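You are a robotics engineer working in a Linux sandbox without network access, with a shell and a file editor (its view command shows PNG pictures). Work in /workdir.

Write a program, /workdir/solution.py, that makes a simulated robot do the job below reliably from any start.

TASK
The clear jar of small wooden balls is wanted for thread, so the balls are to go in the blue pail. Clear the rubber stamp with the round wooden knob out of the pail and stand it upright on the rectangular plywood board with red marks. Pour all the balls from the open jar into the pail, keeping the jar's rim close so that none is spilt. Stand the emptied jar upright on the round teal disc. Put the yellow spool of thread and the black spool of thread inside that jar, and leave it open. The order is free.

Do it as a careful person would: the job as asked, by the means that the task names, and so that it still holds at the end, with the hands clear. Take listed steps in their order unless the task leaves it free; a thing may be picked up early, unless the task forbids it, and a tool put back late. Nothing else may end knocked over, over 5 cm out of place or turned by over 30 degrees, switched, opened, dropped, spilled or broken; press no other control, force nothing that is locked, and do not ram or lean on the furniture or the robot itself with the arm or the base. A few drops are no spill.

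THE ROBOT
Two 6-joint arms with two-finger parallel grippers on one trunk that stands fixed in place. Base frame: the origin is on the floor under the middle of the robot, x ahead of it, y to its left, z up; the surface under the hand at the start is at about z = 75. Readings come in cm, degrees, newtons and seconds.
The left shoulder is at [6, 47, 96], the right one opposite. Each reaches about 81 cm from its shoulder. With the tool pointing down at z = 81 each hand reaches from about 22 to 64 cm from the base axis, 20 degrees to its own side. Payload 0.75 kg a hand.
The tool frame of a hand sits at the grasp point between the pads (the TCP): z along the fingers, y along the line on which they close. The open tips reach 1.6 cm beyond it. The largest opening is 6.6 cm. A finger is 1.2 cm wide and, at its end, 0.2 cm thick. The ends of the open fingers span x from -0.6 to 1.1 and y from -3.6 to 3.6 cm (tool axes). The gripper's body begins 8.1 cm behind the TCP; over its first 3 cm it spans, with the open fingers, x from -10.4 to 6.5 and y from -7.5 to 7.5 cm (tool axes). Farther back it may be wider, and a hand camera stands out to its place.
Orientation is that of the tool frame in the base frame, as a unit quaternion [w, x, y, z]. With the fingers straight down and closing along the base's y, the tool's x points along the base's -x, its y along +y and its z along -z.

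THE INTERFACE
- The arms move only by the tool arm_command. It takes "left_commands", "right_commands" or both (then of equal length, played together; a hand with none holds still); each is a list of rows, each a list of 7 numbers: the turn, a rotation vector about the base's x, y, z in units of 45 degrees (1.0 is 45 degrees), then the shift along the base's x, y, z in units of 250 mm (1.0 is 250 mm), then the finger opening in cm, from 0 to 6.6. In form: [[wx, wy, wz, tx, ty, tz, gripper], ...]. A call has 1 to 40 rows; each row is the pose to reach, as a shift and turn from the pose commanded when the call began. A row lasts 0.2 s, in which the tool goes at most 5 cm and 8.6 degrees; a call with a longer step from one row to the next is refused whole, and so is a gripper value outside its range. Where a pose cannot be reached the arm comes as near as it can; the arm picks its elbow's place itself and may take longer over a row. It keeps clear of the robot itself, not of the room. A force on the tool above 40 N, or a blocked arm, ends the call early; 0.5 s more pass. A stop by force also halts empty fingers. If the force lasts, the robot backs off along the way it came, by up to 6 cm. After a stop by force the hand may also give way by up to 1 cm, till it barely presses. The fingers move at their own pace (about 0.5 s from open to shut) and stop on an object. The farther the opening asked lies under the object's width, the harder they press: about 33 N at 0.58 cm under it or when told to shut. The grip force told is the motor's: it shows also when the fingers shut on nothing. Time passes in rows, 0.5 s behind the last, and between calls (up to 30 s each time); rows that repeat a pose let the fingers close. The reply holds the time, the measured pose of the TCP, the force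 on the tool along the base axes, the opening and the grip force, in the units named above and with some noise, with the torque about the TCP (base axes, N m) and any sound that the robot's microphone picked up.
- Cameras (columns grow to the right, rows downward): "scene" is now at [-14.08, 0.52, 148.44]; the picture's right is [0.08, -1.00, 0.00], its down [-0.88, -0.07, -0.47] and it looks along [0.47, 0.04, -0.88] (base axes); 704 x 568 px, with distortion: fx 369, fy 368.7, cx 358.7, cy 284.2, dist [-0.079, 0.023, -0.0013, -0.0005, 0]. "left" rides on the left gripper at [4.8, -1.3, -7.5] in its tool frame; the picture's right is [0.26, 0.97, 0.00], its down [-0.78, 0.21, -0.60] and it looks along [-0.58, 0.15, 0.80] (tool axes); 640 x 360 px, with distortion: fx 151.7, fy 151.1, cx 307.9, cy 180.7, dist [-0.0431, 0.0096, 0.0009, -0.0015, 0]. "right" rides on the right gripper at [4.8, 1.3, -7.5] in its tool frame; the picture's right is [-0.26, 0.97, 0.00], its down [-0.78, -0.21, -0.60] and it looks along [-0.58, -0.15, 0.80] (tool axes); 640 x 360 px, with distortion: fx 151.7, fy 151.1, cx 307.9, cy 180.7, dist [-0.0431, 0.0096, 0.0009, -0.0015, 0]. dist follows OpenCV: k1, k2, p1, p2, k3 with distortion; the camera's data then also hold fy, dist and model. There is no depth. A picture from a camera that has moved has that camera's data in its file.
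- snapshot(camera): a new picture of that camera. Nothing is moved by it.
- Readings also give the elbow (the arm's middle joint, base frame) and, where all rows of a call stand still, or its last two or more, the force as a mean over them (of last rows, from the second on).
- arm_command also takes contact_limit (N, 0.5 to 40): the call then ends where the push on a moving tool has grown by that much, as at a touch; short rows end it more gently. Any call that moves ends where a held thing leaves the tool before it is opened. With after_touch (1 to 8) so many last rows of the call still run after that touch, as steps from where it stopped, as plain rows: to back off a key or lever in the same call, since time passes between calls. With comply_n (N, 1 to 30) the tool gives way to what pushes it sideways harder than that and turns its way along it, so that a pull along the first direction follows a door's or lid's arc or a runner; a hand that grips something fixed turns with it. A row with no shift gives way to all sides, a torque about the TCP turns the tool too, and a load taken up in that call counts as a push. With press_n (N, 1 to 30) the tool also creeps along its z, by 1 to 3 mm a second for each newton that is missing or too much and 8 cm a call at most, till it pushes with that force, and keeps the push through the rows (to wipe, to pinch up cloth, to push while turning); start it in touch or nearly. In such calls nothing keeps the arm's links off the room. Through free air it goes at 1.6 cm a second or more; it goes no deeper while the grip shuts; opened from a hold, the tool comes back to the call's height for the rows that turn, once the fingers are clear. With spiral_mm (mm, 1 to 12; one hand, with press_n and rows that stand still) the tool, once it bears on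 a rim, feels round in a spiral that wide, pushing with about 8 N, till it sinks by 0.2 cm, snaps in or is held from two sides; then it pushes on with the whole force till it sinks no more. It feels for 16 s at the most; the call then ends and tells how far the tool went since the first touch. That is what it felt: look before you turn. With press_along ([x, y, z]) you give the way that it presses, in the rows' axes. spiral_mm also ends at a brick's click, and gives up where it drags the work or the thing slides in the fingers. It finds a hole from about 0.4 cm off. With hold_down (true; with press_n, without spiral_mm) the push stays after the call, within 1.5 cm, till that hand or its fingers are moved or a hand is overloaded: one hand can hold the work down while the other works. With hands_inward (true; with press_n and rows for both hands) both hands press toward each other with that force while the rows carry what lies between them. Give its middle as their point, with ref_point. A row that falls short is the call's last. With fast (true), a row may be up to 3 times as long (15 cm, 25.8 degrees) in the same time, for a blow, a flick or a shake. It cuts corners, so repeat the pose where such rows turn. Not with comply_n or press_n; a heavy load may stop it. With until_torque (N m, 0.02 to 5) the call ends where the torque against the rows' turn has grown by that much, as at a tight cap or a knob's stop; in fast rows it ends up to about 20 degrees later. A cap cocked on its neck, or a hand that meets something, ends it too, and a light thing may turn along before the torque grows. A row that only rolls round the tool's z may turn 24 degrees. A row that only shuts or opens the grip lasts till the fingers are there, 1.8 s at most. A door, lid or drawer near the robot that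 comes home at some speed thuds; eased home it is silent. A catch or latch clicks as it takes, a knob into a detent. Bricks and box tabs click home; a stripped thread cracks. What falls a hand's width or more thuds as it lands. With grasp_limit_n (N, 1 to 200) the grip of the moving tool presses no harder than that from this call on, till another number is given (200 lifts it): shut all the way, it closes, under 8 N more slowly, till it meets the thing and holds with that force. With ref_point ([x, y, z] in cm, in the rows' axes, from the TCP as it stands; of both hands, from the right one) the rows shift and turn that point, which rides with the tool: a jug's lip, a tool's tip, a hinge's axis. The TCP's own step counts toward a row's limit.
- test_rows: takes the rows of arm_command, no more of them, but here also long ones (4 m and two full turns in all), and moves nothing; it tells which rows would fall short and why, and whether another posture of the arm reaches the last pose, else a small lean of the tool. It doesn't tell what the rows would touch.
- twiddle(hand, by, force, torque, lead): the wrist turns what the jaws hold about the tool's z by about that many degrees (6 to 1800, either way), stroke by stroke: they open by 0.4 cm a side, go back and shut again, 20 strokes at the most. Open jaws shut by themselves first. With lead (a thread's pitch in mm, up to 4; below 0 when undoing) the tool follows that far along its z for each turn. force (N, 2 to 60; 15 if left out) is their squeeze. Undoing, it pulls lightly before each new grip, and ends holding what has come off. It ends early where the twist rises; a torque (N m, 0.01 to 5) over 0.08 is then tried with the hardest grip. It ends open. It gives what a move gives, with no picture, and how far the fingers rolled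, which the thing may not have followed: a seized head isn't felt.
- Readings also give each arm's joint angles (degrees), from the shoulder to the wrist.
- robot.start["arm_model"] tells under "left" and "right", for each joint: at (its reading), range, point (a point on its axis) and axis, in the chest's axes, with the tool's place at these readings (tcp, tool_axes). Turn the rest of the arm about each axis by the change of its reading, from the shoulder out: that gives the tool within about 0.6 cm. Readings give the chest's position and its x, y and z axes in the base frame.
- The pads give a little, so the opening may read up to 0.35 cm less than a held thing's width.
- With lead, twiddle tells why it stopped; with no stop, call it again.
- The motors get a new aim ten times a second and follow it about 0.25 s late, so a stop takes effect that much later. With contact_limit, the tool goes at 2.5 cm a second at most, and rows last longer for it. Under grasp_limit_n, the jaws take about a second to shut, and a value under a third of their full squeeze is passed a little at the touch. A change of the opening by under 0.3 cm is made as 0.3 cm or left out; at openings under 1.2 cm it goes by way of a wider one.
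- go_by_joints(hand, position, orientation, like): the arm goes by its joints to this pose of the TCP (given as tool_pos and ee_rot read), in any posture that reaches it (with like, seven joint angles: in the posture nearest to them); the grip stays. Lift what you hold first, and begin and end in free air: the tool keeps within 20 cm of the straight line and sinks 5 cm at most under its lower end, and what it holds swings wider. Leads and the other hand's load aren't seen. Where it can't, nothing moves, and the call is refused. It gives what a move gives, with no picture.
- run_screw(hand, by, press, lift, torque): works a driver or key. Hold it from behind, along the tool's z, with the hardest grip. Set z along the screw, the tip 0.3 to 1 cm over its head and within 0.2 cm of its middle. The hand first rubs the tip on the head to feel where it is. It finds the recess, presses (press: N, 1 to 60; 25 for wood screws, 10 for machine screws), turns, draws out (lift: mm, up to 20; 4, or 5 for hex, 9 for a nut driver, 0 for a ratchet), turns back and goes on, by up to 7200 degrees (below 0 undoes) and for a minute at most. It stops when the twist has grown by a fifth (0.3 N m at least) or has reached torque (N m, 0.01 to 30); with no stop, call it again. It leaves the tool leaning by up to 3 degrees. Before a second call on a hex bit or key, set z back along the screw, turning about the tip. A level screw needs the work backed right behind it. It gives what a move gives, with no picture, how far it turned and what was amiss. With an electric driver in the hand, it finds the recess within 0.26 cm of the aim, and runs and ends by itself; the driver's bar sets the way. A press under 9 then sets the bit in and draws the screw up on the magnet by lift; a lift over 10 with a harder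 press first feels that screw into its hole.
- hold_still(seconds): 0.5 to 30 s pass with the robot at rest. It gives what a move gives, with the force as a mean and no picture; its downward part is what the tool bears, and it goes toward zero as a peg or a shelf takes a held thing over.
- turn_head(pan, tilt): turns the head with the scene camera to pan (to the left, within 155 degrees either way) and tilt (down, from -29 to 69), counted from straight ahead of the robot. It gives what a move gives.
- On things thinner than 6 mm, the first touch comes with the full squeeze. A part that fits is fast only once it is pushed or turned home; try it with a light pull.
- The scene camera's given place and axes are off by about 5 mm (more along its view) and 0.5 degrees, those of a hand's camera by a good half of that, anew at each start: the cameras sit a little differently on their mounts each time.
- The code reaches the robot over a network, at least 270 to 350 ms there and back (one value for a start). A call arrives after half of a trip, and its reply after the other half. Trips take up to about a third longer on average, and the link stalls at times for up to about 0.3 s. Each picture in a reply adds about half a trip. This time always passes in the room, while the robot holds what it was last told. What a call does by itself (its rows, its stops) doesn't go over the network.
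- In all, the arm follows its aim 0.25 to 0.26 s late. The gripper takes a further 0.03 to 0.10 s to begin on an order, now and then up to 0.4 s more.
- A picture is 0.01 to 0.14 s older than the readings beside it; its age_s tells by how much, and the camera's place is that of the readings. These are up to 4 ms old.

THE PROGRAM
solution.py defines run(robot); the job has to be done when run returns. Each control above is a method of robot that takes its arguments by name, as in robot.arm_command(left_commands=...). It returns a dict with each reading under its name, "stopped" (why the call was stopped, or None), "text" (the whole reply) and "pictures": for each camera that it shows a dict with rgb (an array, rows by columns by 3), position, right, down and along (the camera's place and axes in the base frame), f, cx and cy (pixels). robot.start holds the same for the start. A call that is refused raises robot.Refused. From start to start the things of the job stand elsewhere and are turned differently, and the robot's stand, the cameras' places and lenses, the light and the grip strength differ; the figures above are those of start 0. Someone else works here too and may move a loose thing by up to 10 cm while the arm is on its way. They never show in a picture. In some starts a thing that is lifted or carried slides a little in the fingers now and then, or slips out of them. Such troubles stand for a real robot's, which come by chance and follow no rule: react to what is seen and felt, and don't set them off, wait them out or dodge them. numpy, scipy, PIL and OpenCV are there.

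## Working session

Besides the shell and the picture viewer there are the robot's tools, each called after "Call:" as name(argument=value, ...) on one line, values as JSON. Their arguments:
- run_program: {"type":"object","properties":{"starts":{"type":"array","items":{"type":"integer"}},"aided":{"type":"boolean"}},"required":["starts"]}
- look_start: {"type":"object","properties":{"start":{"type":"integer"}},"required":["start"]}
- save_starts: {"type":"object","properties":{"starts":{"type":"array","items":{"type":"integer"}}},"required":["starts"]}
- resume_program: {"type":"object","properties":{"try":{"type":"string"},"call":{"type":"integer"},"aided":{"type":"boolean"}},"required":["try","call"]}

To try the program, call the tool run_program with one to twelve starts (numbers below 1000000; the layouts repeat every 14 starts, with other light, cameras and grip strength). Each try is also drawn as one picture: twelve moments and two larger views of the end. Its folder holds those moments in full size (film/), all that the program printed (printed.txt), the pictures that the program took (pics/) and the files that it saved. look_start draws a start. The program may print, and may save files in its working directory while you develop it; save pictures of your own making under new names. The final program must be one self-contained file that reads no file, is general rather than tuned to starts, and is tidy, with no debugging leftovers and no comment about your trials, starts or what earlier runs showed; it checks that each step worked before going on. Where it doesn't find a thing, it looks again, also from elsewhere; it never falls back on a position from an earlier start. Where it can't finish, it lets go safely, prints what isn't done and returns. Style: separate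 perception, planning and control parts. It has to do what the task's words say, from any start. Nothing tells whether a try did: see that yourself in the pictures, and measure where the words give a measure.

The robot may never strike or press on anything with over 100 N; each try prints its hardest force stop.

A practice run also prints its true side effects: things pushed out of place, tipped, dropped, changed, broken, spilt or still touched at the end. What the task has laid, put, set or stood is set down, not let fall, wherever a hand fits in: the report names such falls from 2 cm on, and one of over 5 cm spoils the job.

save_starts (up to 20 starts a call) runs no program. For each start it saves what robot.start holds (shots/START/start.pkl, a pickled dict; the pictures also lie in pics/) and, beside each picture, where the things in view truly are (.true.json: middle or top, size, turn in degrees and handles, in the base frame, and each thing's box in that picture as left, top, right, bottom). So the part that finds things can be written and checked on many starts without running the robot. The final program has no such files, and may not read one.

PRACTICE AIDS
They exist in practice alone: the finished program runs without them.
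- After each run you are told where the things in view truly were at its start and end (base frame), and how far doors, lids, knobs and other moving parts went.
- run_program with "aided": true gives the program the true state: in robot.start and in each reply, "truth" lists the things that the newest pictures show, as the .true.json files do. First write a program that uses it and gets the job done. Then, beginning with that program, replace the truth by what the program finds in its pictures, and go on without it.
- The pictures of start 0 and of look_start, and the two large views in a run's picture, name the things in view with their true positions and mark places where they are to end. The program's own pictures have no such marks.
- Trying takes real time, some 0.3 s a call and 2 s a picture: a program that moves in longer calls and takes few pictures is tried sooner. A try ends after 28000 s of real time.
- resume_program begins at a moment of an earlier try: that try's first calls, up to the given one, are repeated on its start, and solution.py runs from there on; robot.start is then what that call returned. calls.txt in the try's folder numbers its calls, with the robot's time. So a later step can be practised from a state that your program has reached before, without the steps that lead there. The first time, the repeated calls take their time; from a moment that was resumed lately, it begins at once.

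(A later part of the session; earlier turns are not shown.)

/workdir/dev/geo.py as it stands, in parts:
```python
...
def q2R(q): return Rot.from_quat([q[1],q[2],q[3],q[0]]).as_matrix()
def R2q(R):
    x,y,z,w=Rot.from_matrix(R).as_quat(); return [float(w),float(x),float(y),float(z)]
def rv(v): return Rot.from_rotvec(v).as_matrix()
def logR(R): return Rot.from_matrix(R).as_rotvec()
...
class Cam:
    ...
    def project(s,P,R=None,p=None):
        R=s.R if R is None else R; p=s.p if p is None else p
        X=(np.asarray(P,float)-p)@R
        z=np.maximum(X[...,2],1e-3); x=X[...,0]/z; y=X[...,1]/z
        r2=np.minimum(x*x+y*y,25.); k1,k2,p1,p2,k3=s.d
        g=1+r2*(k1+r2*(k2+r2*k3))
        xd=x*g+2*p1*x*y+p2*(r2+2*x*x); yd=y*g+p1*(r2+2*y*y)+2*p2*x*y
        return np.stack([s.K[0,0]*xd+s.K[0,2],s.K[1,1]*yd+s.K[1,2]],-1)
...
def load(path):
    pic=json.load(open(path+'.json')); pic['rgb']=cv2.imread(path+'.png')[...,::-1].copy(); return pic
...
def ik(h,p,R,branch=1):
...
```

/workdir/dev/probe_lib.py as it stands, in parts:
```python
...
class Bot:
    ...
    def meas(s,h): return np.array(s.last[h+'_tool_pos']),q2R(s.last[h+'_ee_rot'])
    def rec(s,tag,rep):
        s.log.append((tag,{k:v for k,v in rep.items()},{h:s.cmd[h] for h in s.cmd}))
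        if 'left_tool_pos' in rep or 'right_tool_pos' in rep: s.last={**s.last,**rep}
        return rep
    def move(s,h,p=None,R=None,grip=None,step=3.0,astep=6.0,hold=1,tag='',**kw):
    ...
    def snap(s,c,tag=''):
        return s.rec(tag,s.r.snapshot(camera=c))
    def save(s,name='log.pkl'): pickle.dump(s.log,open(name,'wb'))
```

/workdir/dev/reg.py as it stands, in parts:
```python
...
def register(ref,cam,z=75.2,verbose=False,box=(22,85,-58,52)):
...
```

```bash
cd /workdir/runs/003_start0; head -31 printed.txt | sed 's/ stop None//; s/w 6.6 pics.*//' ; ls pics/*.png | xargs -n1 basename | tr '\n' ' '; cat > /workdir/dev/mont.py <<'EOF'
import sys,cv2,numpy as np
# mont.py out scale cols file[:x0,y0,x1,y1] ...
out,sc,cols=sys.argv[1],float(sys.argv[2]),int(sys.argv[3]); ims=[]
for a in sys.argv[4:]:
    f,_,b=a.partition(':'); im=cv2.imread(f if f.endswith('.png') else f+'.png')
    if b: x0,y0,x1,y1=map(int,b.split(',')); im=im[y0:y1,x0:x1]
    im=cv2.resize(im,None,fx=sc,fy=sc,interpolation=cv2.INTER_CUBIC if sc>1 else cv2.INTER_AREA)
    cv2.putText(im,f.split('/')[-1].replace('.png',''),(3,14),0,0.5,(0,255,255),1); ims.append(im)
H=max(i.shape[0] for i in ims);W=max(i.shape[1] for i in ims); rows=-(-len(ims)//cols)
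M=np.zeros((rows*H,cols*W,3),np.uint8)
for k,i in enumerate(ims): M[k//cols*H:k//cols*H+i.shape[0],k%cols*W:k%cols*W+i.shape[1]]=i
cv2.imwrite(out,M)
EOF
cd pics; R=$(ls *_right.png | tail -n +2); python3 /workdir/dev/mont.py /tmp/a.png 2.4 3 $(for f in $R; do echo $f:190,30,440,230; done)
```

```text
top right cmd [ 49.26 -38.44  94.  ] err [-0.62 -0.17  0.  ] rot [ 0.6  0.8 -0.2] F [-15.8, -1.7, -0.9] 
top right cmd [ 49.26 -38.44  86.5 ] err [-0.2  -0.08  0.47] rot [ 0.7 -0.1 -0.3] F [1.6, 0.2, 6.1] 
top right cmd [ 44.6 -38.3  86.5] err [-0.42 -0.4  -0.82] rot [ 0.4  1.8 -0.1] F [16.7, 2.2, -2.5] 
spool right cmd [ 37.5 -31.5  86.5] err [-0.26 -0.38 -0.59] rot [ 0.2  1.4 -0.1] F [12.8, 6.0, -3.0] 
spool right cmd [ 37.5 -31.5  82. ] err [-0.18 -0.26  0.66] rot [ 0.9 -0.4 -0.1] F [3.5, 1.5, 6.4] 
up right cmd [ 37.5 -31.5  88. ] err [-0.76 -0.5  -0.84] rot [ 0.   1.7 -0.1] F [-1.1, -1.2, -8.6] 
step right cmd [ 37.5 -31.5  87.7] err [-0.66 -0.44 -0.52] rot [ 0.   1.5 -0.1] F [4.0, 1.8, -2.8] 
step right cmd [ 37.5 -31.5  87.4] err [-0.5  -0.39 -0.18] rot [ 0.2  1.  -0.1] F [3.0, 2.0, -1.2] 
step right cmd [ 37.5 -31.5  87.1] err [-0.27 -0.26  0.08] rot [ 0.7  0.3 -0.1] F [5.0, 2.6, 3.3] 
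step right cmd [ 37.5 -31.5  86.8] err [-0.22 -0.24  0.29] rot [ 0.7 -0.  -0.1] F [5.6, 1.0, 4.7] 
step right cmd [ 37.5 -31.5  87.1] err [-0.28 -0.27 -0.  ] rot [ 0.7  0.2 -0.1] F [-0.6, -0.9, -1.3] 
step right cmd [ 37.5 -31.5  87.4] err [-0.45 -0.34 -0.3 ] rot [ 0.5  0.6 -0.1] F [0.0, -1.6, -4.4] 
step right cmd [ 37.5 -31.5  87.7] err [-0.64 -0.41 -0.57] rot [ 0.2  1.2 -0.1] F [-4.0, -2.8, -6.7] 
step right cmd [ 37.5 -31.5  88. ] err [-0.66 -0.41 -0.76] rot [ 0.   1.5 -0.1] F [-4.2, -2.9, -7.9] 
step right cmd [ 37.5 -31.2  88. ] err [-0.6  -0.51 -0.63] rot [ 0.1  1.3 -0.1] F [-4.6, -3.7, -6.9] 
step right cmd [ 37.5 -30.9  88. ] err [-0.54 -0.47 -0.48] rot [ 0.2  1.  -0.1] F [-6.6, -3.9, -5.3] 
step right cmd [ 37.5 -30.6  88. ] err [-0.63 -0.47 -0.42] rot [ 0.2  1.  -0.1] F [-6.4, -4.2, -6.0] 
step right cmd [ 37.5 -30.3  88. ] err [-0.55 -0.5  -0.27] rot [ 0.4  0.7 -0.1] F [-7.7, -4.8, -3.8] 
step right cmd [ 37.5 -30.6  88. ] err [-0.47 -0.25 -0.24] rot [ 0.5  0.8 -0.1] F [-4.5, -0.5, -1.6] 
step right cmd [ 37.5 -30.9  88. ] err [-0.37 -0.13 -0.25] rot [ 0.5  0.6 -0.1] F [2.8, 2.8, -0.9] 
step right cmd [ 37.5 -31.2  88. ] err [-0.38 -0.09 -0.33] rot [ 0.4  0.7 -0.1] F [11.2, 6.4, 0.6] 
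step right cmd [ 37.5 -31.5  88. ] err [-0.38 -0.2  -0.44] rot [ 0.2  1.  -0.2] F [12.9, 7.0, -2.3] 
step right cmd [ 37.8 -31.5  88. ] err [-0.63 -0.31 -0.43] rot [ 0.2  1.  -0.2] F [-2.8, 0.1, -2.7] 
step right cmd [ 38.1 -31.5  88. ] err [-0.61 -0.29 -0.25] rot [ 0.5  0.6 -0.1] F [-10.2, -3.7, -3.5] 
step right cmd [ 38.4 -31.5  88. ] err [-0.55 -0.3   0.05] rot [ 0.5  0.3 -0.1] F [-12.9, -4.9, -1.1] 
step right cmd [ 38.7 -31.5  88. ] err [-0.57 -0.29  0.11] rot [ 0.7  0.3 -0.1] F [-13.6, -3.6, -1.1] 
step right cmd [ 38.4 -31.5  88. ] err [-0.25 -0.29  0.12] rot [ 0.7  0.2 -0.1] F [0.4, -0.2, 1.8] 
step right cmd [ 38.1 -31.5  88. ] err [-0.08 -0.3   0.  ] rot [0.5 0.4 0. ] F [9.6, 2.2, 1.2] 
step right cmd [ 37.8 -31.5  88. ] err [-0.18 -0.32 -0.26] rot [0.2 0.8 0. ] F [12.5, 4.5, 1.3] 
step right cmd [ 37.5 -31.5  88. ] err [-0.26 -0.33 -0.53] rot [ 0.1  1.3 -0.1] F [14.8, 5.7, -2.3] 
[-0.33 -0.32 -0.54]
000_left.png 000_right.png 000_scene.png 002_right.png 005_right.png 007_right.png 009_right.png 012_right.png 047_right.png 049_right.png 052_right.png 054_right.png 055_scene.png 060_scene.png 062_scene.png 064_scene.png 
```

View /tmp/a.png

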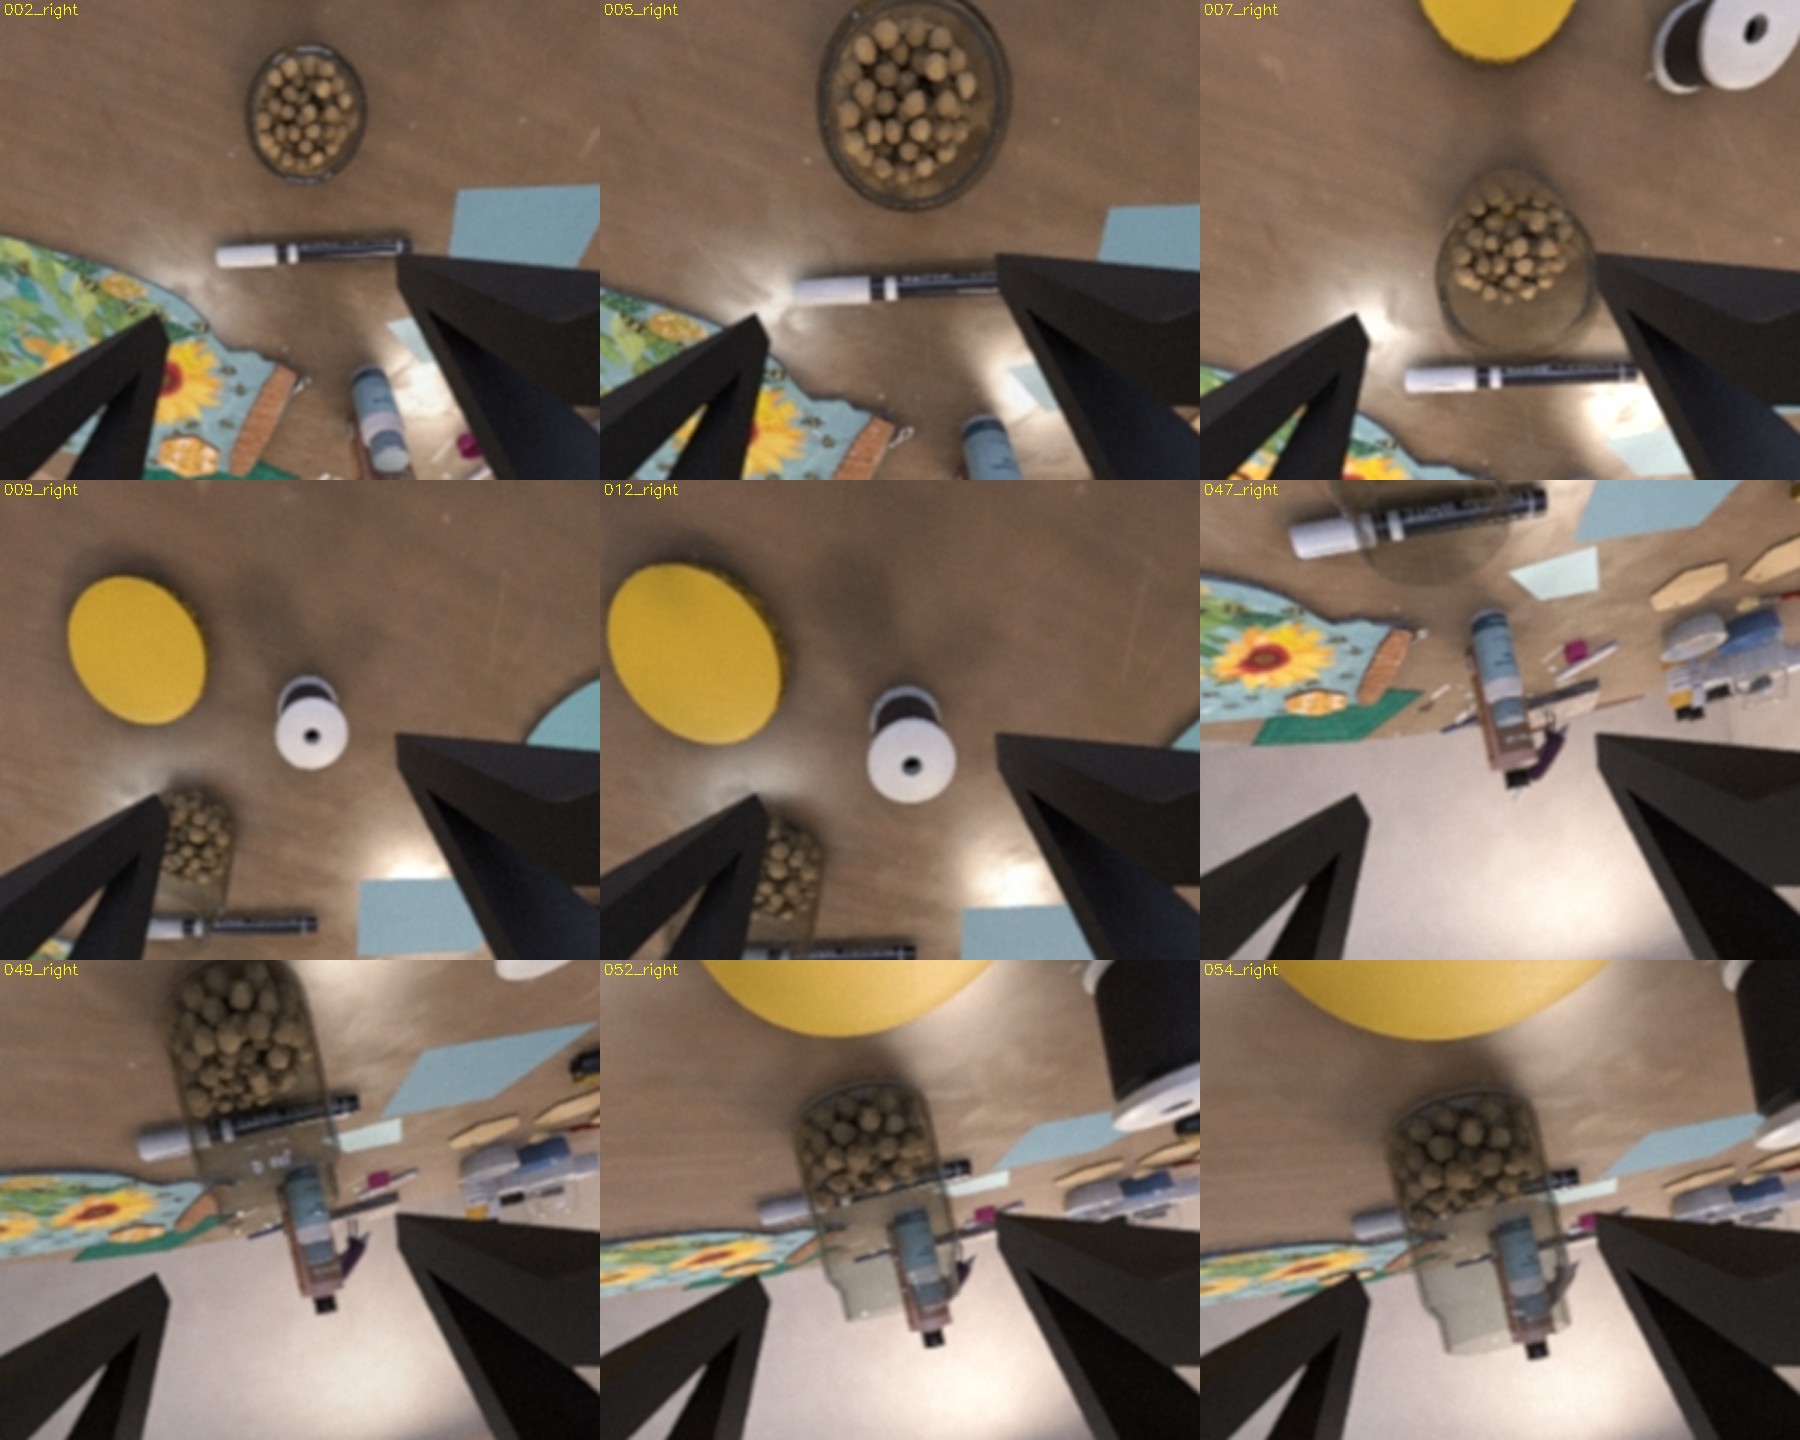

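```bash
cd /workdir && cat > /tmp/t.py <<'EOF'
import sys,time; sys.path.insert(0,'dev')
from reg import *
np.set_printoptions(suppress=True,linewidth=200)
d='runs/003_start0/pics/'
ref=Cam(load(d+'000_scene')); ims=[]
def grid(c,C,n,u,v,ru,rv_,res,z=None):
    us=np.arange(ru[0],ru[1],res); vs=np.arange(rv_[1],rv_[0],-res)
    P=C+us[None,:,None]*u+vs[:,None,None]*v
    uv=c.project(P).astype(np.float32); im=cv2.remap(c.rgb,uv[...,0],uv[...,1],cv2.INTER_CUBIC)
    im=(255*(im/255.)**0.7).astype(np.uint8)
    for a in range(int(np.ceil(ru[0])),int(ru[1])+1):
        for b in range(int(np.ceil(rv_[0])),int(rv_[1])+1):
            cv2.circle(im,(int((a-ru[0])/res),int((rv_[1]-b)/res)),2,(255,0,0) if a and b%4 else (0,255,0),-1)
    return im
for n in '002_right 005_right 007_right 009_right 012_right 049_right 052_right 054_right'.split():
    c=Cam(load(d+n)); o=register(ref,c)
    if o is None: print(n,None); continue
    print(n,o['n'],o['inl'],'rot',np.degrees(o['x'][:3]).round(1),'pos',o['x'][3:].round(2),'sd',np.degrees(o['sd'][:3]).round(2),o['sd'][3:].round(2),o['p'])
    c.R,c.p=o['R'],o['p']
    J=np.array([44.6,-37.4,75])
    if n in('005_right',): ims.append(grid(c,J+[0,0,8],0,np.array([0,-1,0]),np.array([1,0,0]),(-4,4),(-5,5),0.0125))
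    if n in('052_right','054_right'):
        f=J-c.p; f[2]=0; f/=np.linalg.norm(f); ims.append(grid(c,J,0,np.cross(f,[0,0,1]),np.array([0,0,1]),(-4,4),(-1,9),0.0125)); print(np.linalg.norm((J-c.p)[:2]))
cv2.imwrite('/tmp/a.png',np.hstack(ims)[...,::-1])
EOF
python3 /tmp/t.py
```

```text
002_right 51 36 rot [-0.5 -1.1  0.8] pos [ 0.57  0.97 -0.52] sd [0.44 0.36 0.16] [0.17 0.3  0.1 ] [ 44.38565291 -37.70019199 100.99344959]
005_right 50 37 rot [ 0.4 -0.4  1.4] pos [ 0.63  0.67 -0.12] sd [0.37 0.26 0.2 ] [0.11 0.23 0.09] [ 44.73334022 -37.93032079  94.27551041]
007_right 34 29 rot [ 0.1 -0.3  1.5] pos [ 0.62  0.63 -0.05] sd [0.59 0.42 0.22] [0.17 0.27 0.17] [ 40.07898607 -38.11762823  93.24389122]
009_right 36 21 rot [-0.2 -0.5  1.5] pos [ 0.7   0.68 -0.21] sd [0.56 0.34 0.19] [0.13 0.25 0.13] [ 33.17004796 -31.20102611  93.28145459]
012_right 24 12 rot [ 0.4 -1.2  1.4] pos [ 0.29  0.83 -0.42] sd [0.52 0.34 0.22] [0.1  0.2  0.15] [ 32.63504719 -31.05720857  89.65636792]
049_right 26 19 rot [1.4 0.1 3.2] pos [0.46 0.48 0.24] sd [0.32 0.49 0.57] [0.13 0.42 0.24] [ 30.41375081 -40.15758027  85.88520259]
052_right 8 7 rot [ 0.9 -0.1  4.2] pos [ 0.38  0.02 -0.06] sd [1.   0.88 0.9 ] [0.32 0.45 0.43] [ 29.83747739 -40.74209585  81.91043352]
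15.136105133106064
054_right 7 6 rot [ 2.1 -2.7  4.3] pos [ 0.11  0.25 -0.71] sd [0.38 0.57 0.39] [0.09 0.16 0.16] [ 31.06370322 -40.13211958  80.24696682]
13.809265293263557
```

View /tmp/a.png

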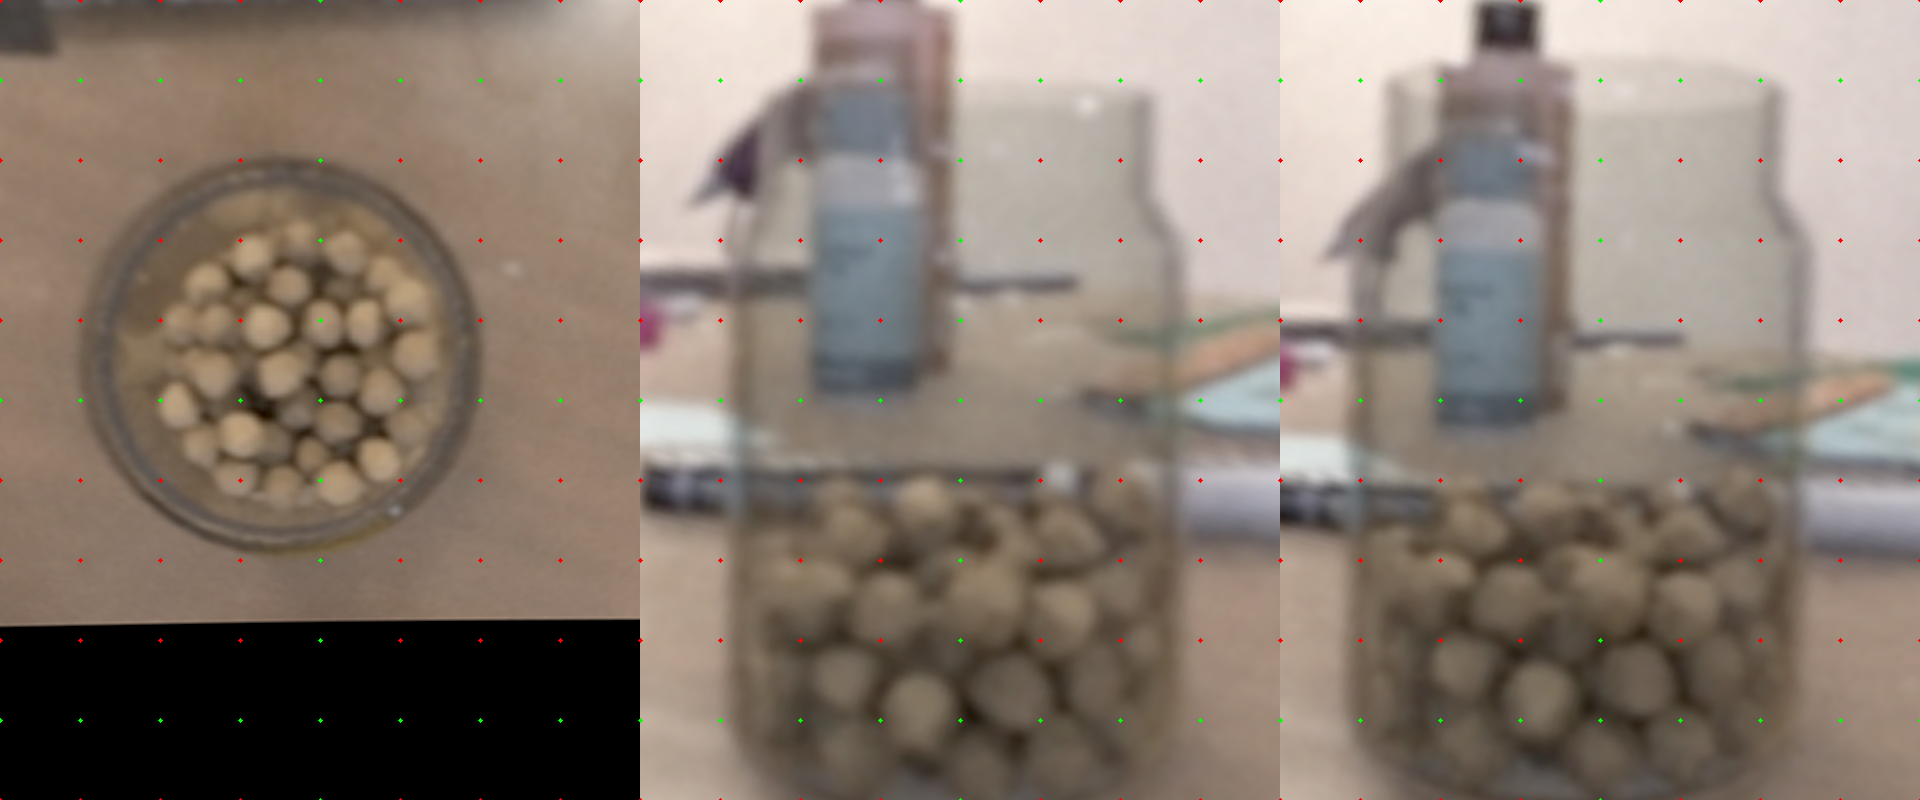

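```bash
cd /workdir && cat dev/geo.py dev/probe_lib.py > solution.py; cat >> solution.py <<'EOF'
def joints(b,h,p,R,br,tag=''):
    q=ik(h,np.array(p,float),R,br); print('ik',None if q is None else q.round(0))
    try:
        rep=b.r.go_by_joints(hand=h,position=[float(v) for v in p],orientation=R2q(R),like=[float(v) for v in q])
    except b.r.Refused as e:
        print('REFUSED',e); return
    b.cmd[h]=(np.array(p,float),R); b.rec(tag,rep); pm,Rm=b.meas(h)
    print(tag,'joints',rep[h+'_joint angles'],(pm-p).round(2),np.degrees(logR(Rm@R.T)).round(1),rep['t'])
def run(robot):
    b=Bot(robot); b.rec('start',robot.start)
    b.rec('head',robot.turn_head(pan=-15,tilt=15))
    C=np.array(b.snap('scene','s')['pictures']['scene']['position'])
    p=np.array([22,-3,138.]); d=p+[0,-5,0]-C; d/=np.linalg.norm(d)
    z=np.cross([0,0,1],d); z/=np.linalg.norm(z)
    R0=np.column_stack([np.cross(np.cross(z,d),z)*-1,np.cross(z,-d),z])
    print(np.linalg.det(R0))
    joints(b,'right',p,R0@rv([0,0,np.pi/2]),1,'a') ; b.snap('scene','s')
    for a,g in((0,6.6),(0,2.8),(-90,2.8),(90,2.8),(180,2.8)):
        b.grip['right']=g; b.move('right',grip=g,hold=3)
        joints(b,'right',p,R0@rv([0,0,np.radians(a)]),1,'a') ; b.snap('scene','s'); b.snap('right','r')
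    b.save()
EOF
cat > /tmp/t.py <<'EOF'
import sys,time; sys.path.insert(0,'dev')
from reg import *
np.set_printoptions(suppress=True,linewidth=200)
d='runs/002_start0/pics/'
ref=Cam(load(d+'000_scene')); ims=[]
def grid(c,C,u,v,ru,rv_,res,g=0.7):
    us=np.arange(ru[0],ru[1],res); vs=np.arange(rv_[1],rv_[0],-res)
    P=C+us[None,:,None]*u+vs[:,None,None]*v
    uv=c.project(P).astype(np.float32); im=cv2.remap(c.rgb,uv[...,0],uv[...,1],cv2.INTER_CUBIC)
    im=(255*(im/255.)**g).astype(np.uint8)
    for a in range(int(np.ceil(ru[0])),int(ru[1])+1):
        for b in range(int(np.ceil(rv_[0])),int(rv_[1])+1):
            cv2.circle(im,(int((a-ru[0])/res),int((rv_[1]-b)/res)),1,(255,0,0) if a%5 and b%5 else (0,255,0),-1)
    return im[:600,:600]
J=np.array([33.3,2.9,75]); X=np.array([1,0,0]);Y=np.array([0,1,0]);Z=np.array([0,0,1])
for n in '003_left 007_left'.split():
    c=Cam(load(d+n)); o=register(ref,c); c.R,c.p=o['R'],o['p']; print(c.p)
    if n=='003_left': ims.append(grid(c,J+17*Z,-Y,X,(-11,11),(-11,11),22/600)); ims.append(grid(c,J+0.4*Z,-Y,X,(-11,11),(-11,11),22/600,0.45))
    else: ims.append(grid(c,J+6.6*Z,-Y,X,(-4,4),(-4,4),8/600,0.5))
ims.append(grid(ref,J,-Y,Z,(-11,11),(-2,20),22/600,0.6))
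c=Cam(load(d+'000_right')); o=register(ref,c); c.R,c.p=o['R'],o['p']; f=J-c.p; f[2]=0; f/=np.linalg.norm(f)
ims.append(grid(c,J,np.cross(f,Z),Z,(-6,6),(-2,10),12/600,0.4))
c=Cam(load('runs/003_start0/pics/049_right')); o=register(ref,c); c.R,c.p=o['R'],o['p']; J=np.array([37.5,-30.6,75]);f=J-c.p; f[2]=0; f/=np.linalg.norm(f)
c=Cam(load('runs/003_start0/pics/054_right')); o=register(ref,c); c.R,c.p=o['R'],o['p']; f=J-c.p; f[2]=0; f/=np.linalg.norm(f)
ims.append(grid(c,J,np.cross(f,Z),Z,(-3,3),(-1,5),6/600,0.6))
cv2.imwrite('/tmp/a.png',np.vstack([np.hstack(ims[:3]),np.hstack(ims[3:])])[...,::-1])
EOF
python3 /tmp/t.py
```

```text
[ 29.55186955   7.27923833 114.79382534]
[29.62229148  6.90652    98.05709399]
```

View /tmp/a.png

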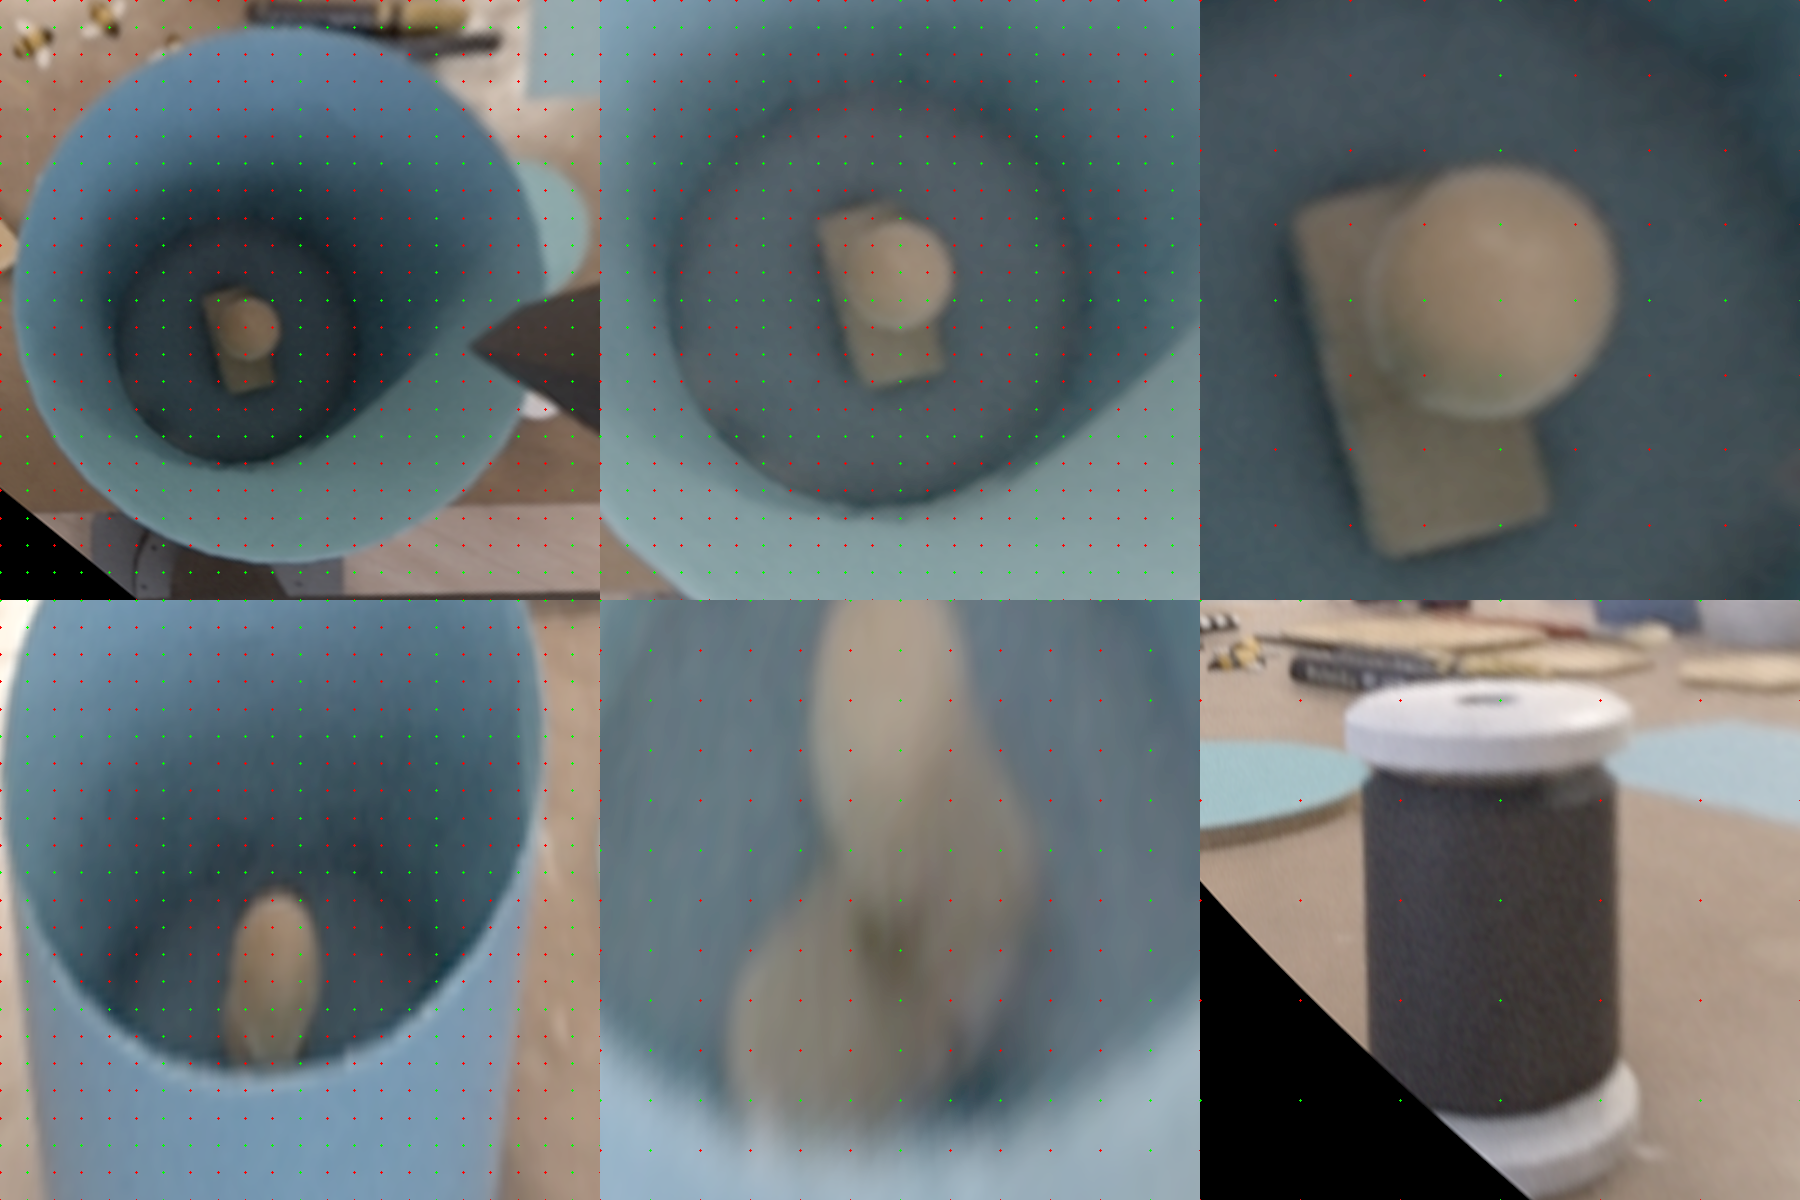

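Call:
run_program(starts=[9], aided=true)

```text
start 9: the program ran to its end; ended at 31 s after 24 calls; force stops 0; side effects: none; picture: runs/004_start9/film.png
truly, at the start (base frame, cm): price stamp middle [47.0, 7.0, 79.3], turned -90.0 degrees; plywood offcut middle [45.6, 31.6, 75.3], turned 59.0 degrees; craft ball jar middle [52.6, -23.4, 79.0], turned -174.0 degrees; slop pail middle [47.0, 7.0, 83.5], turned -90.0 degrees; teal wooden round middle [49.8, -12.1, 75.2], turned -95.0 degrees; thread spool middle [37.1, -21.9, 77.1], turned 11.0 degrees; thread spool middle [39.5, -12.2, 77.1], turned -77.0 degrees
truly, at the end (base frame, cm): price stamp middle [47.0, 7.0, 79.3], turned -90.0 degrees; plywood offcut middle [45.6, 31.6, 75.3], turned 59.0 degrees; craft ball jar middle [52.6, -23.4, 79.0], turned -174.0 degrees; slop pail middle [47.0, 7.0, 83.5], turned -90.0 degrees; teal wooden round middle [49.8, -12.1, 75.2], turned -95.0 degrees; thread spool middle [37.1, -21.9, 77.1], turned 11.0 degrees; thread spool middle [39.5, -12.2, 77.1], turned -77.0 degrees
1.0
ik [ 62. -12.   0.  79.  41.  29. 170.]
a joints [62.2, -10.2, 0.0, 79.5, 40.4, 28.9, 169.9] [ 0.64  1.02 -1.48] [-2.   0.2 -0.2] 4.7
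 right cmd [ 22.  -3. 138.] err [ 0.59  1.01 -1.46] rot [-1.8  0.6 -0.1] stop None F [7.1, 9.3, 8.5] w 6.6 pics [] t 6.8 real 2.0
ik [ 62. -12.   0.  79.  41.  29.  80.]
a joints [62.3, -10.3, 0.0, 79.6, 40.9, 28.9, 80.3] [ 0.52  1.   -1.46] [-1.7  1.1 -0. ] 9.0
 right cmd [ 22.  -3. 138.] err [ 0.44  0.97 -1.42] rot [-1.6  1.   0.2] stop None F [5.2, 9.3, 9.3] w 2.8 pics [] t 11.7 real 2.4
ik [ 62. -12.   0.  79.  41.  29.  80.]
a joints [62.2, -10.4, 0.0, 79.7, 41.6, 28.9, 79.6] [ 0.44  0.96 -1.43] [-1.6  1.   0.2] 12.7
 right cmd [ 22.  -3. 138.] err [ 0.45  0.94 -1.44] rot [-1.6  1.   0.2] stop None F [4.1, 8.8, 7.8] w 2.8 pics [] t 15.2 real 1.8
ik [ 62. -12.   0.  79.  41.  29. -10.]
a joints [62.2, -10.4, 0.0, 79.8, 41.0, 28.8, -9.8] [ 0.53  0.91 -1.46] [-1.6  1.1 -0.1] 17.3
 right cmd [ 22.  -3. 138.] err [ 0.53  0.89 -1.45] rot [-1.7  0.8  0. ] stop None F [3.0, 4.5, 2.0] w 2.8 pics [] t 19.9 real 2.0
ik [ 62. -12.   0.  79.  41.  29. 170.]
a joints [62.3, -10.5, 0.0, 79.8, 41.4, 28.8, 169.2] [ 0.42  0.87 -1.35] [-1.6  0.4  0.2] 23.1
 right cmd [ 22.  -3. 138.] err [ 0.46  0.84 -1.35] rot [-1.6  0.8 -0.1] stop None F [1.5, 2.1, -1.9] w 2.8 pics [] t 25.7 real 2.0
ik [  62.  -12.    0.   79.   41.   29. -100.]
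a joints [62.3, -10.6, 0.0, 79.8, 40.8, 28.8, -100.0] [ 0.44  0.81 -1.28] [-1.6  0.6 -0. ] 30.1
```

```bash
cd /workdir && cat > /tmp/t.py <<'EOF'
import sys,time; sys.path.insert(0,'dev')
from reg import *
np.set_printoptions(suppress=True,linewidth=200)
L=pickle.load(open('runs/004_start9/log.pkl','rb'))
def grid(c,C,u,v,ru,rv_,res,g=0.55):
    us=np.arange(ru[0],ru[1],res); vs=np.arange(rv_[1],rv_[0],-res)
    P=C+us[None,:,None]*u+vs[:,None,None]*v
    uv=c.project(P).astype(np.float32); im=cv2.remap(c.rgb,uv[...,0],uv[...,1],cv2.INTER_CUBIC)
    im=(255*(im/255.)**g).astype(np.uint8)
    for a in range(int(np.ceil(ru[0])),int(ru[1])+1):
        for b in range(int(np.ceil(rv_[0])),int(rv_[1])+1):
            cv2.circle(im,(int((a-ru[0])/res),int((rv_[1]-b)/res)),2,(255,0,0) if a%5 and b%5 else (0,255,0),-1)
    return im
ims=[]; last=None
for tag,r,c in L:
    if 'right_tool_pos' in r: last=r
    if tag=='s' and last is not L[1][1]:
        cam=Cam(r['pictures']['scene']); p=np.array(last['right_tool_pos']); R=q2R(last['right_ee_rot'])
        v=R.T@(cam.p-p); print(v.round(1))
        k=1 if abs(v[0])>abs(v[1]) else 0
        ims.append(grid(cam,p,R[:,2],R[:,k],(-17,3),(-12,9),1/32))
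cv2.imwrite('/tmp/a.png',np.vstack([np.hstack(ims[:3]),np.hstack(ims[3:6])])[...,::-1])
EOF
python3 /tmp/t.py
```

```text
[  1.4 -38.3  -6.8]
[38.2  0.8 -6.6]
[38.2  0.8 -6.4]
[-0.8 38.3 -6.5]
[  1.2 -38.1  -6.3]
[-38.1  -1.   -6.4]
```

View /tmp/a.png

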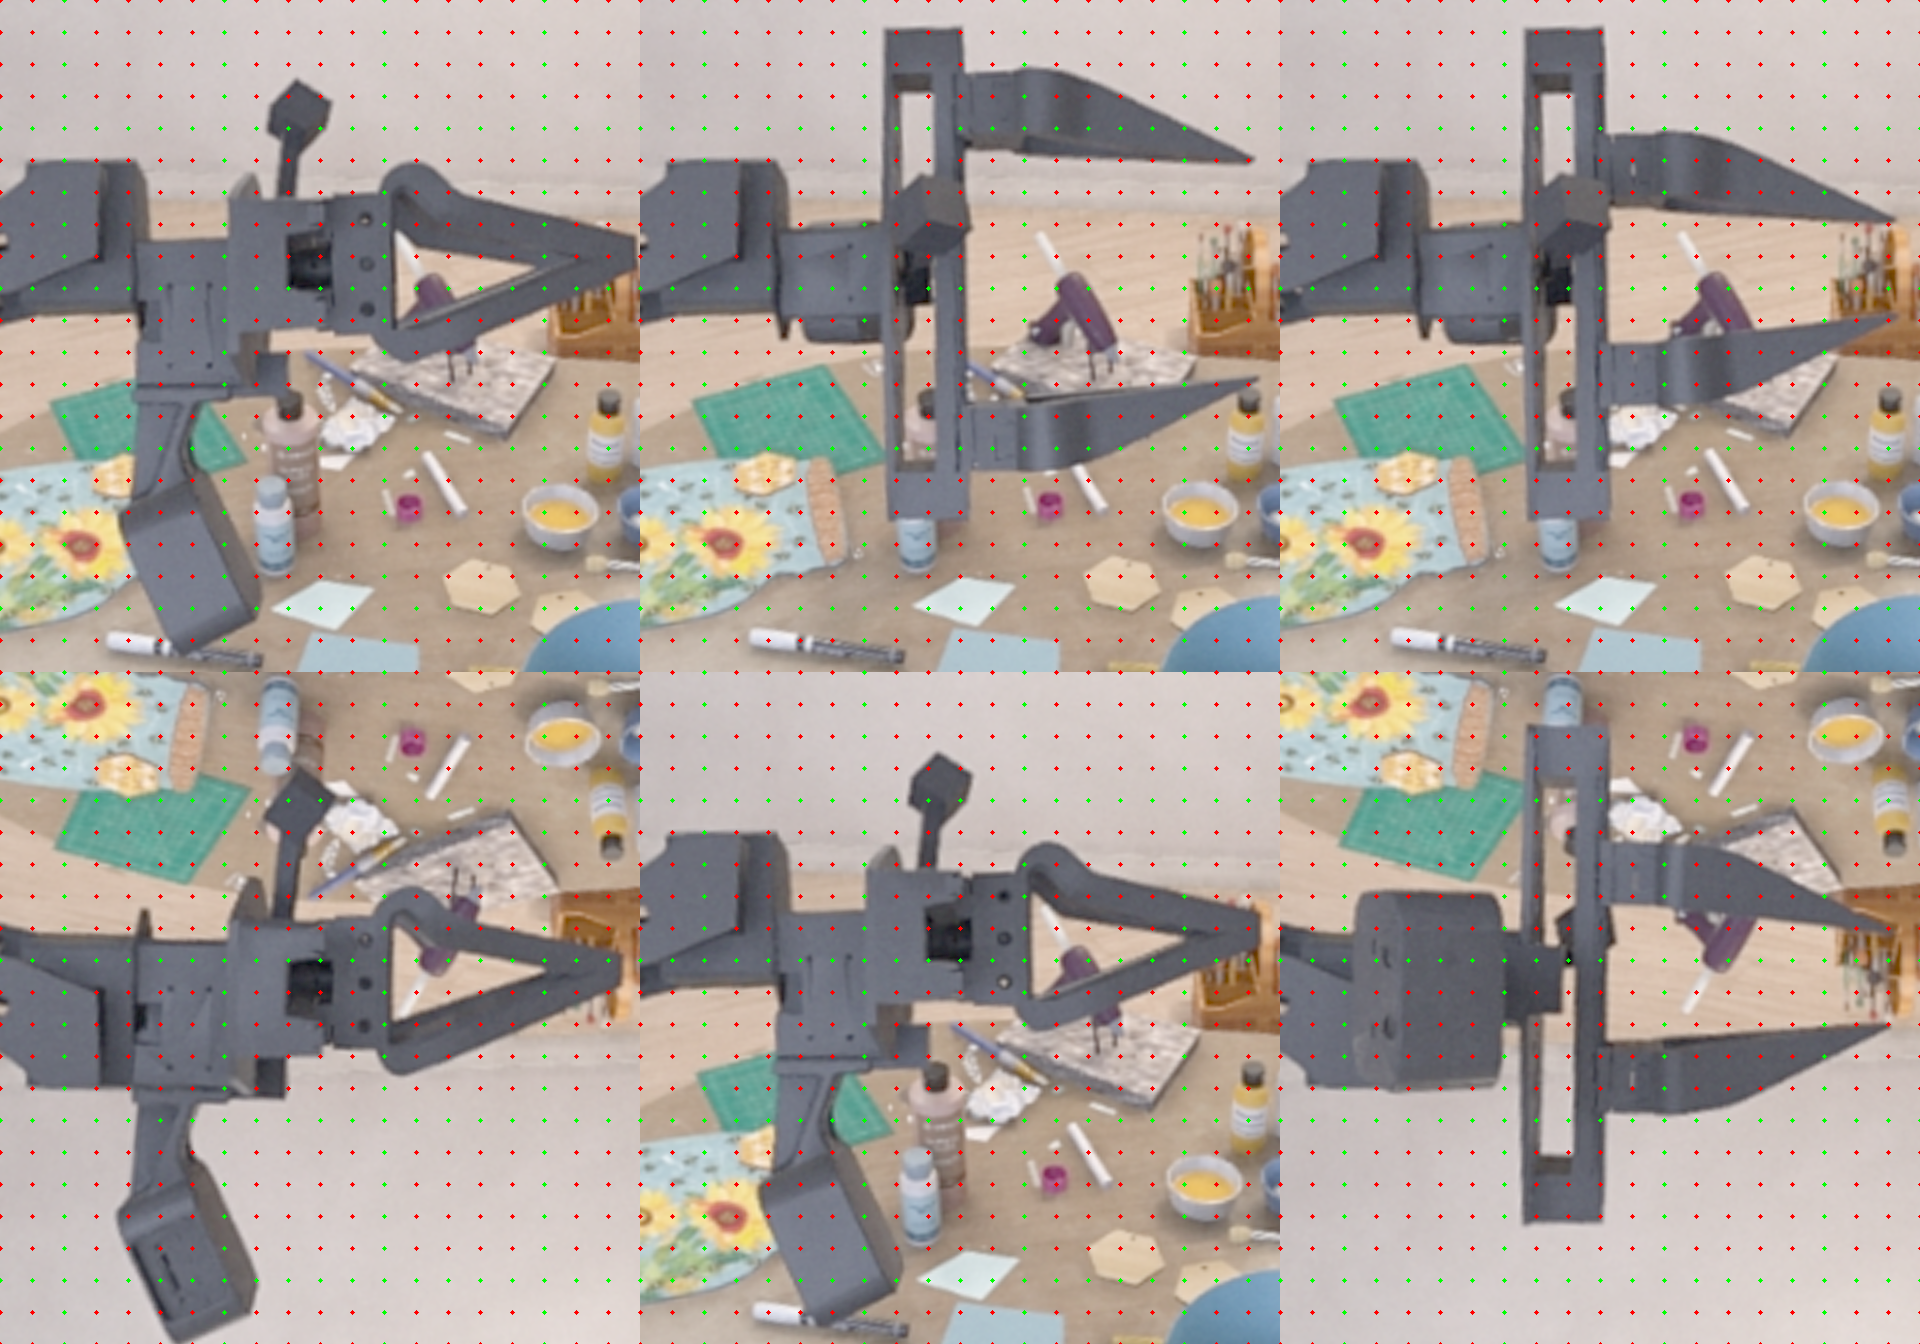

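Call:
save_starts(starts=[20,21,22,23,24,25,26,27,28,29,30,31,32,33,34,35,36,37,38,39])

```text
shots/20: start.pkl, pics/000_scene.true.json, pics/000_right.true.json, pics/000_left.true.json
shots/21: start.pkl, pics/000_scene.true.json, pics/000_right.true.json, pics/000_left.true.json
shots/22: start.pkl, pics/000_scene.true.json, pics/000_right.true.json, pics/000_left.true.json
shots/23: start.pkl, pics/000_scene.true.json, pics/000_right.true.json, pics/000_left.true.json
shots/24: start.pkl, pics/000_scene.true.json, pics/000_right.true.json, pics/000_left.true.json
shots/25: start.pkl, pics/000_scene.true.json, pics/000_right.true.json, pics/000_left.true.json
shots/26: start.pkl, pics/000_scene.true.json, pics/000_right.true.json, pics/000_left.true.json
shots/27: start.pkl, pics/000_scene.true.json, pics/000_right.true.json, pics/000_left.true.json
shots/28: start.pkl, pics/000_scene.true.json, pics/000_right.true.json, pics/000_left.true.json
shots/29: start.pkl, pics/000_scene.true.json, pics/000_right.true.json, pics/000_left.true.json
shots/30: start.pkl, pics/000_scene.true.json, pics/000_right.true.json, pics/000_left.true.json
shots/31: start.pkl, pics/000_scene.true.json, pics/000_right.true.json, pics/000_left.true.json
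shots/32: start.pkl, pics/000_scene.true.json, pics/000_right.true.json, pics/000_left.true.json
shots/33: start.pkl, pics/000_scene.true.json, pics/000_right.true.json, pics/000_left.true.json
shots/34: start.pkl, pics/000_scene.true.json, pics/000_right.true.json, pics/000_left.true.json
shots/35: start.pkl, pics/000_scene.true.json, pics/000_right.true.json, pics/000_left.true.json
shots/36: start.pkl, pics/000_scene.true.json, pics/000_right.true.json, pics/000_left.true.json
shots/37: start.pkl, pics/000_scene.true.json, pics/000_right.true.json, pics/000_left.true.json
shots/38: start.pkl, pics/000_scene.true.json, pics/000_right.true.json, pics/000_left.true.json
shots/39: start.pkl, pics/000_scene.true.json, pics/000_right.true.json, pics/000_left.true.json
```

Call:
save_starts(starts=[40,41,42,43,44,45,46,47,48,49,50,51,52,53,54,55,56,57,58,59])

```text
shots/40: start.pkl, pics/000_scene.true.json, pics/000_right.true.json, pics/000_left.true.json
shots/41: start.pkl, pics/000_scene.true.json, pics/000_right.true.json, pics/000_left.true.json
shots/42: start.pkl, pics/000_scene.true.json, pics/000_right.true.json, pics/000_left.true.json
shots/43: start.pkl, pics/000_scene.true.json, pics/000_right.true.json, pics/000_left.true.json
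shots/44: start.pkl, pics/000_scene.true.json, pics/000_right.true.json, pics/000_left.true.json
shots/45: start.pkl, pics/000_scene.true.json, pics/000_right.true.json, pics/000_left.true.json
shots/46: start.pkl, pics/000_scene.true.json, pics/000_right.true.json, pics/000_left.true.json
shots/47: start.pkl, pics/000_scene.true.json, pics/000_right.true.json, pics/000_left.true.json
shots/48: start.pkl, pics/000_scene.true.json, pics/000_right.true.json, pics/000_left.true.json
shots/49: start.pkl, pics/000_scene.true.json, pics/000_right.true.json, pics/000_left.true.json
shots/50: start.pkl, pics/000_scene.true.json, pics/000_right.true.json, pics/000_left.true.json
shots/51: start.pkl, pics/000_scene.true.json, pics/000_right.true.json, pics/000_left.true.json
shots/52: start.pkl, pics/000_scene.true.json, pics/000_right.true.json, pics/000_left.true.json
shots/53: start.pkl, pics/000_scene.true.json, pics/000_right.true.json, pics/000_left.true.json
shots/54: start.pkl, pics/000_scene.true.json, pics/000_right.true.json, pics/000_left.true.json
shots/55: start.pkl, pics/000_scene.true.json, pics/000_right.true.json, pics/000_left.true.json
shots/56: start.pkl, pics/000_scene.true.json, pics/000_right.true.json, pics/000_left.true.json
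shots/57: start.pkl, pics/000_scene.true.json, pics/000_right.true.json, pics/000_left.true.json
shots/58: start.pkl, pics/000_scene.true.json, pics/000_right.true.json, pics/000_left.true.json
shots/59: start.pkl, pics/000_scene.true.json, pics/000_right.true.json, pics/000_left.true.json
```

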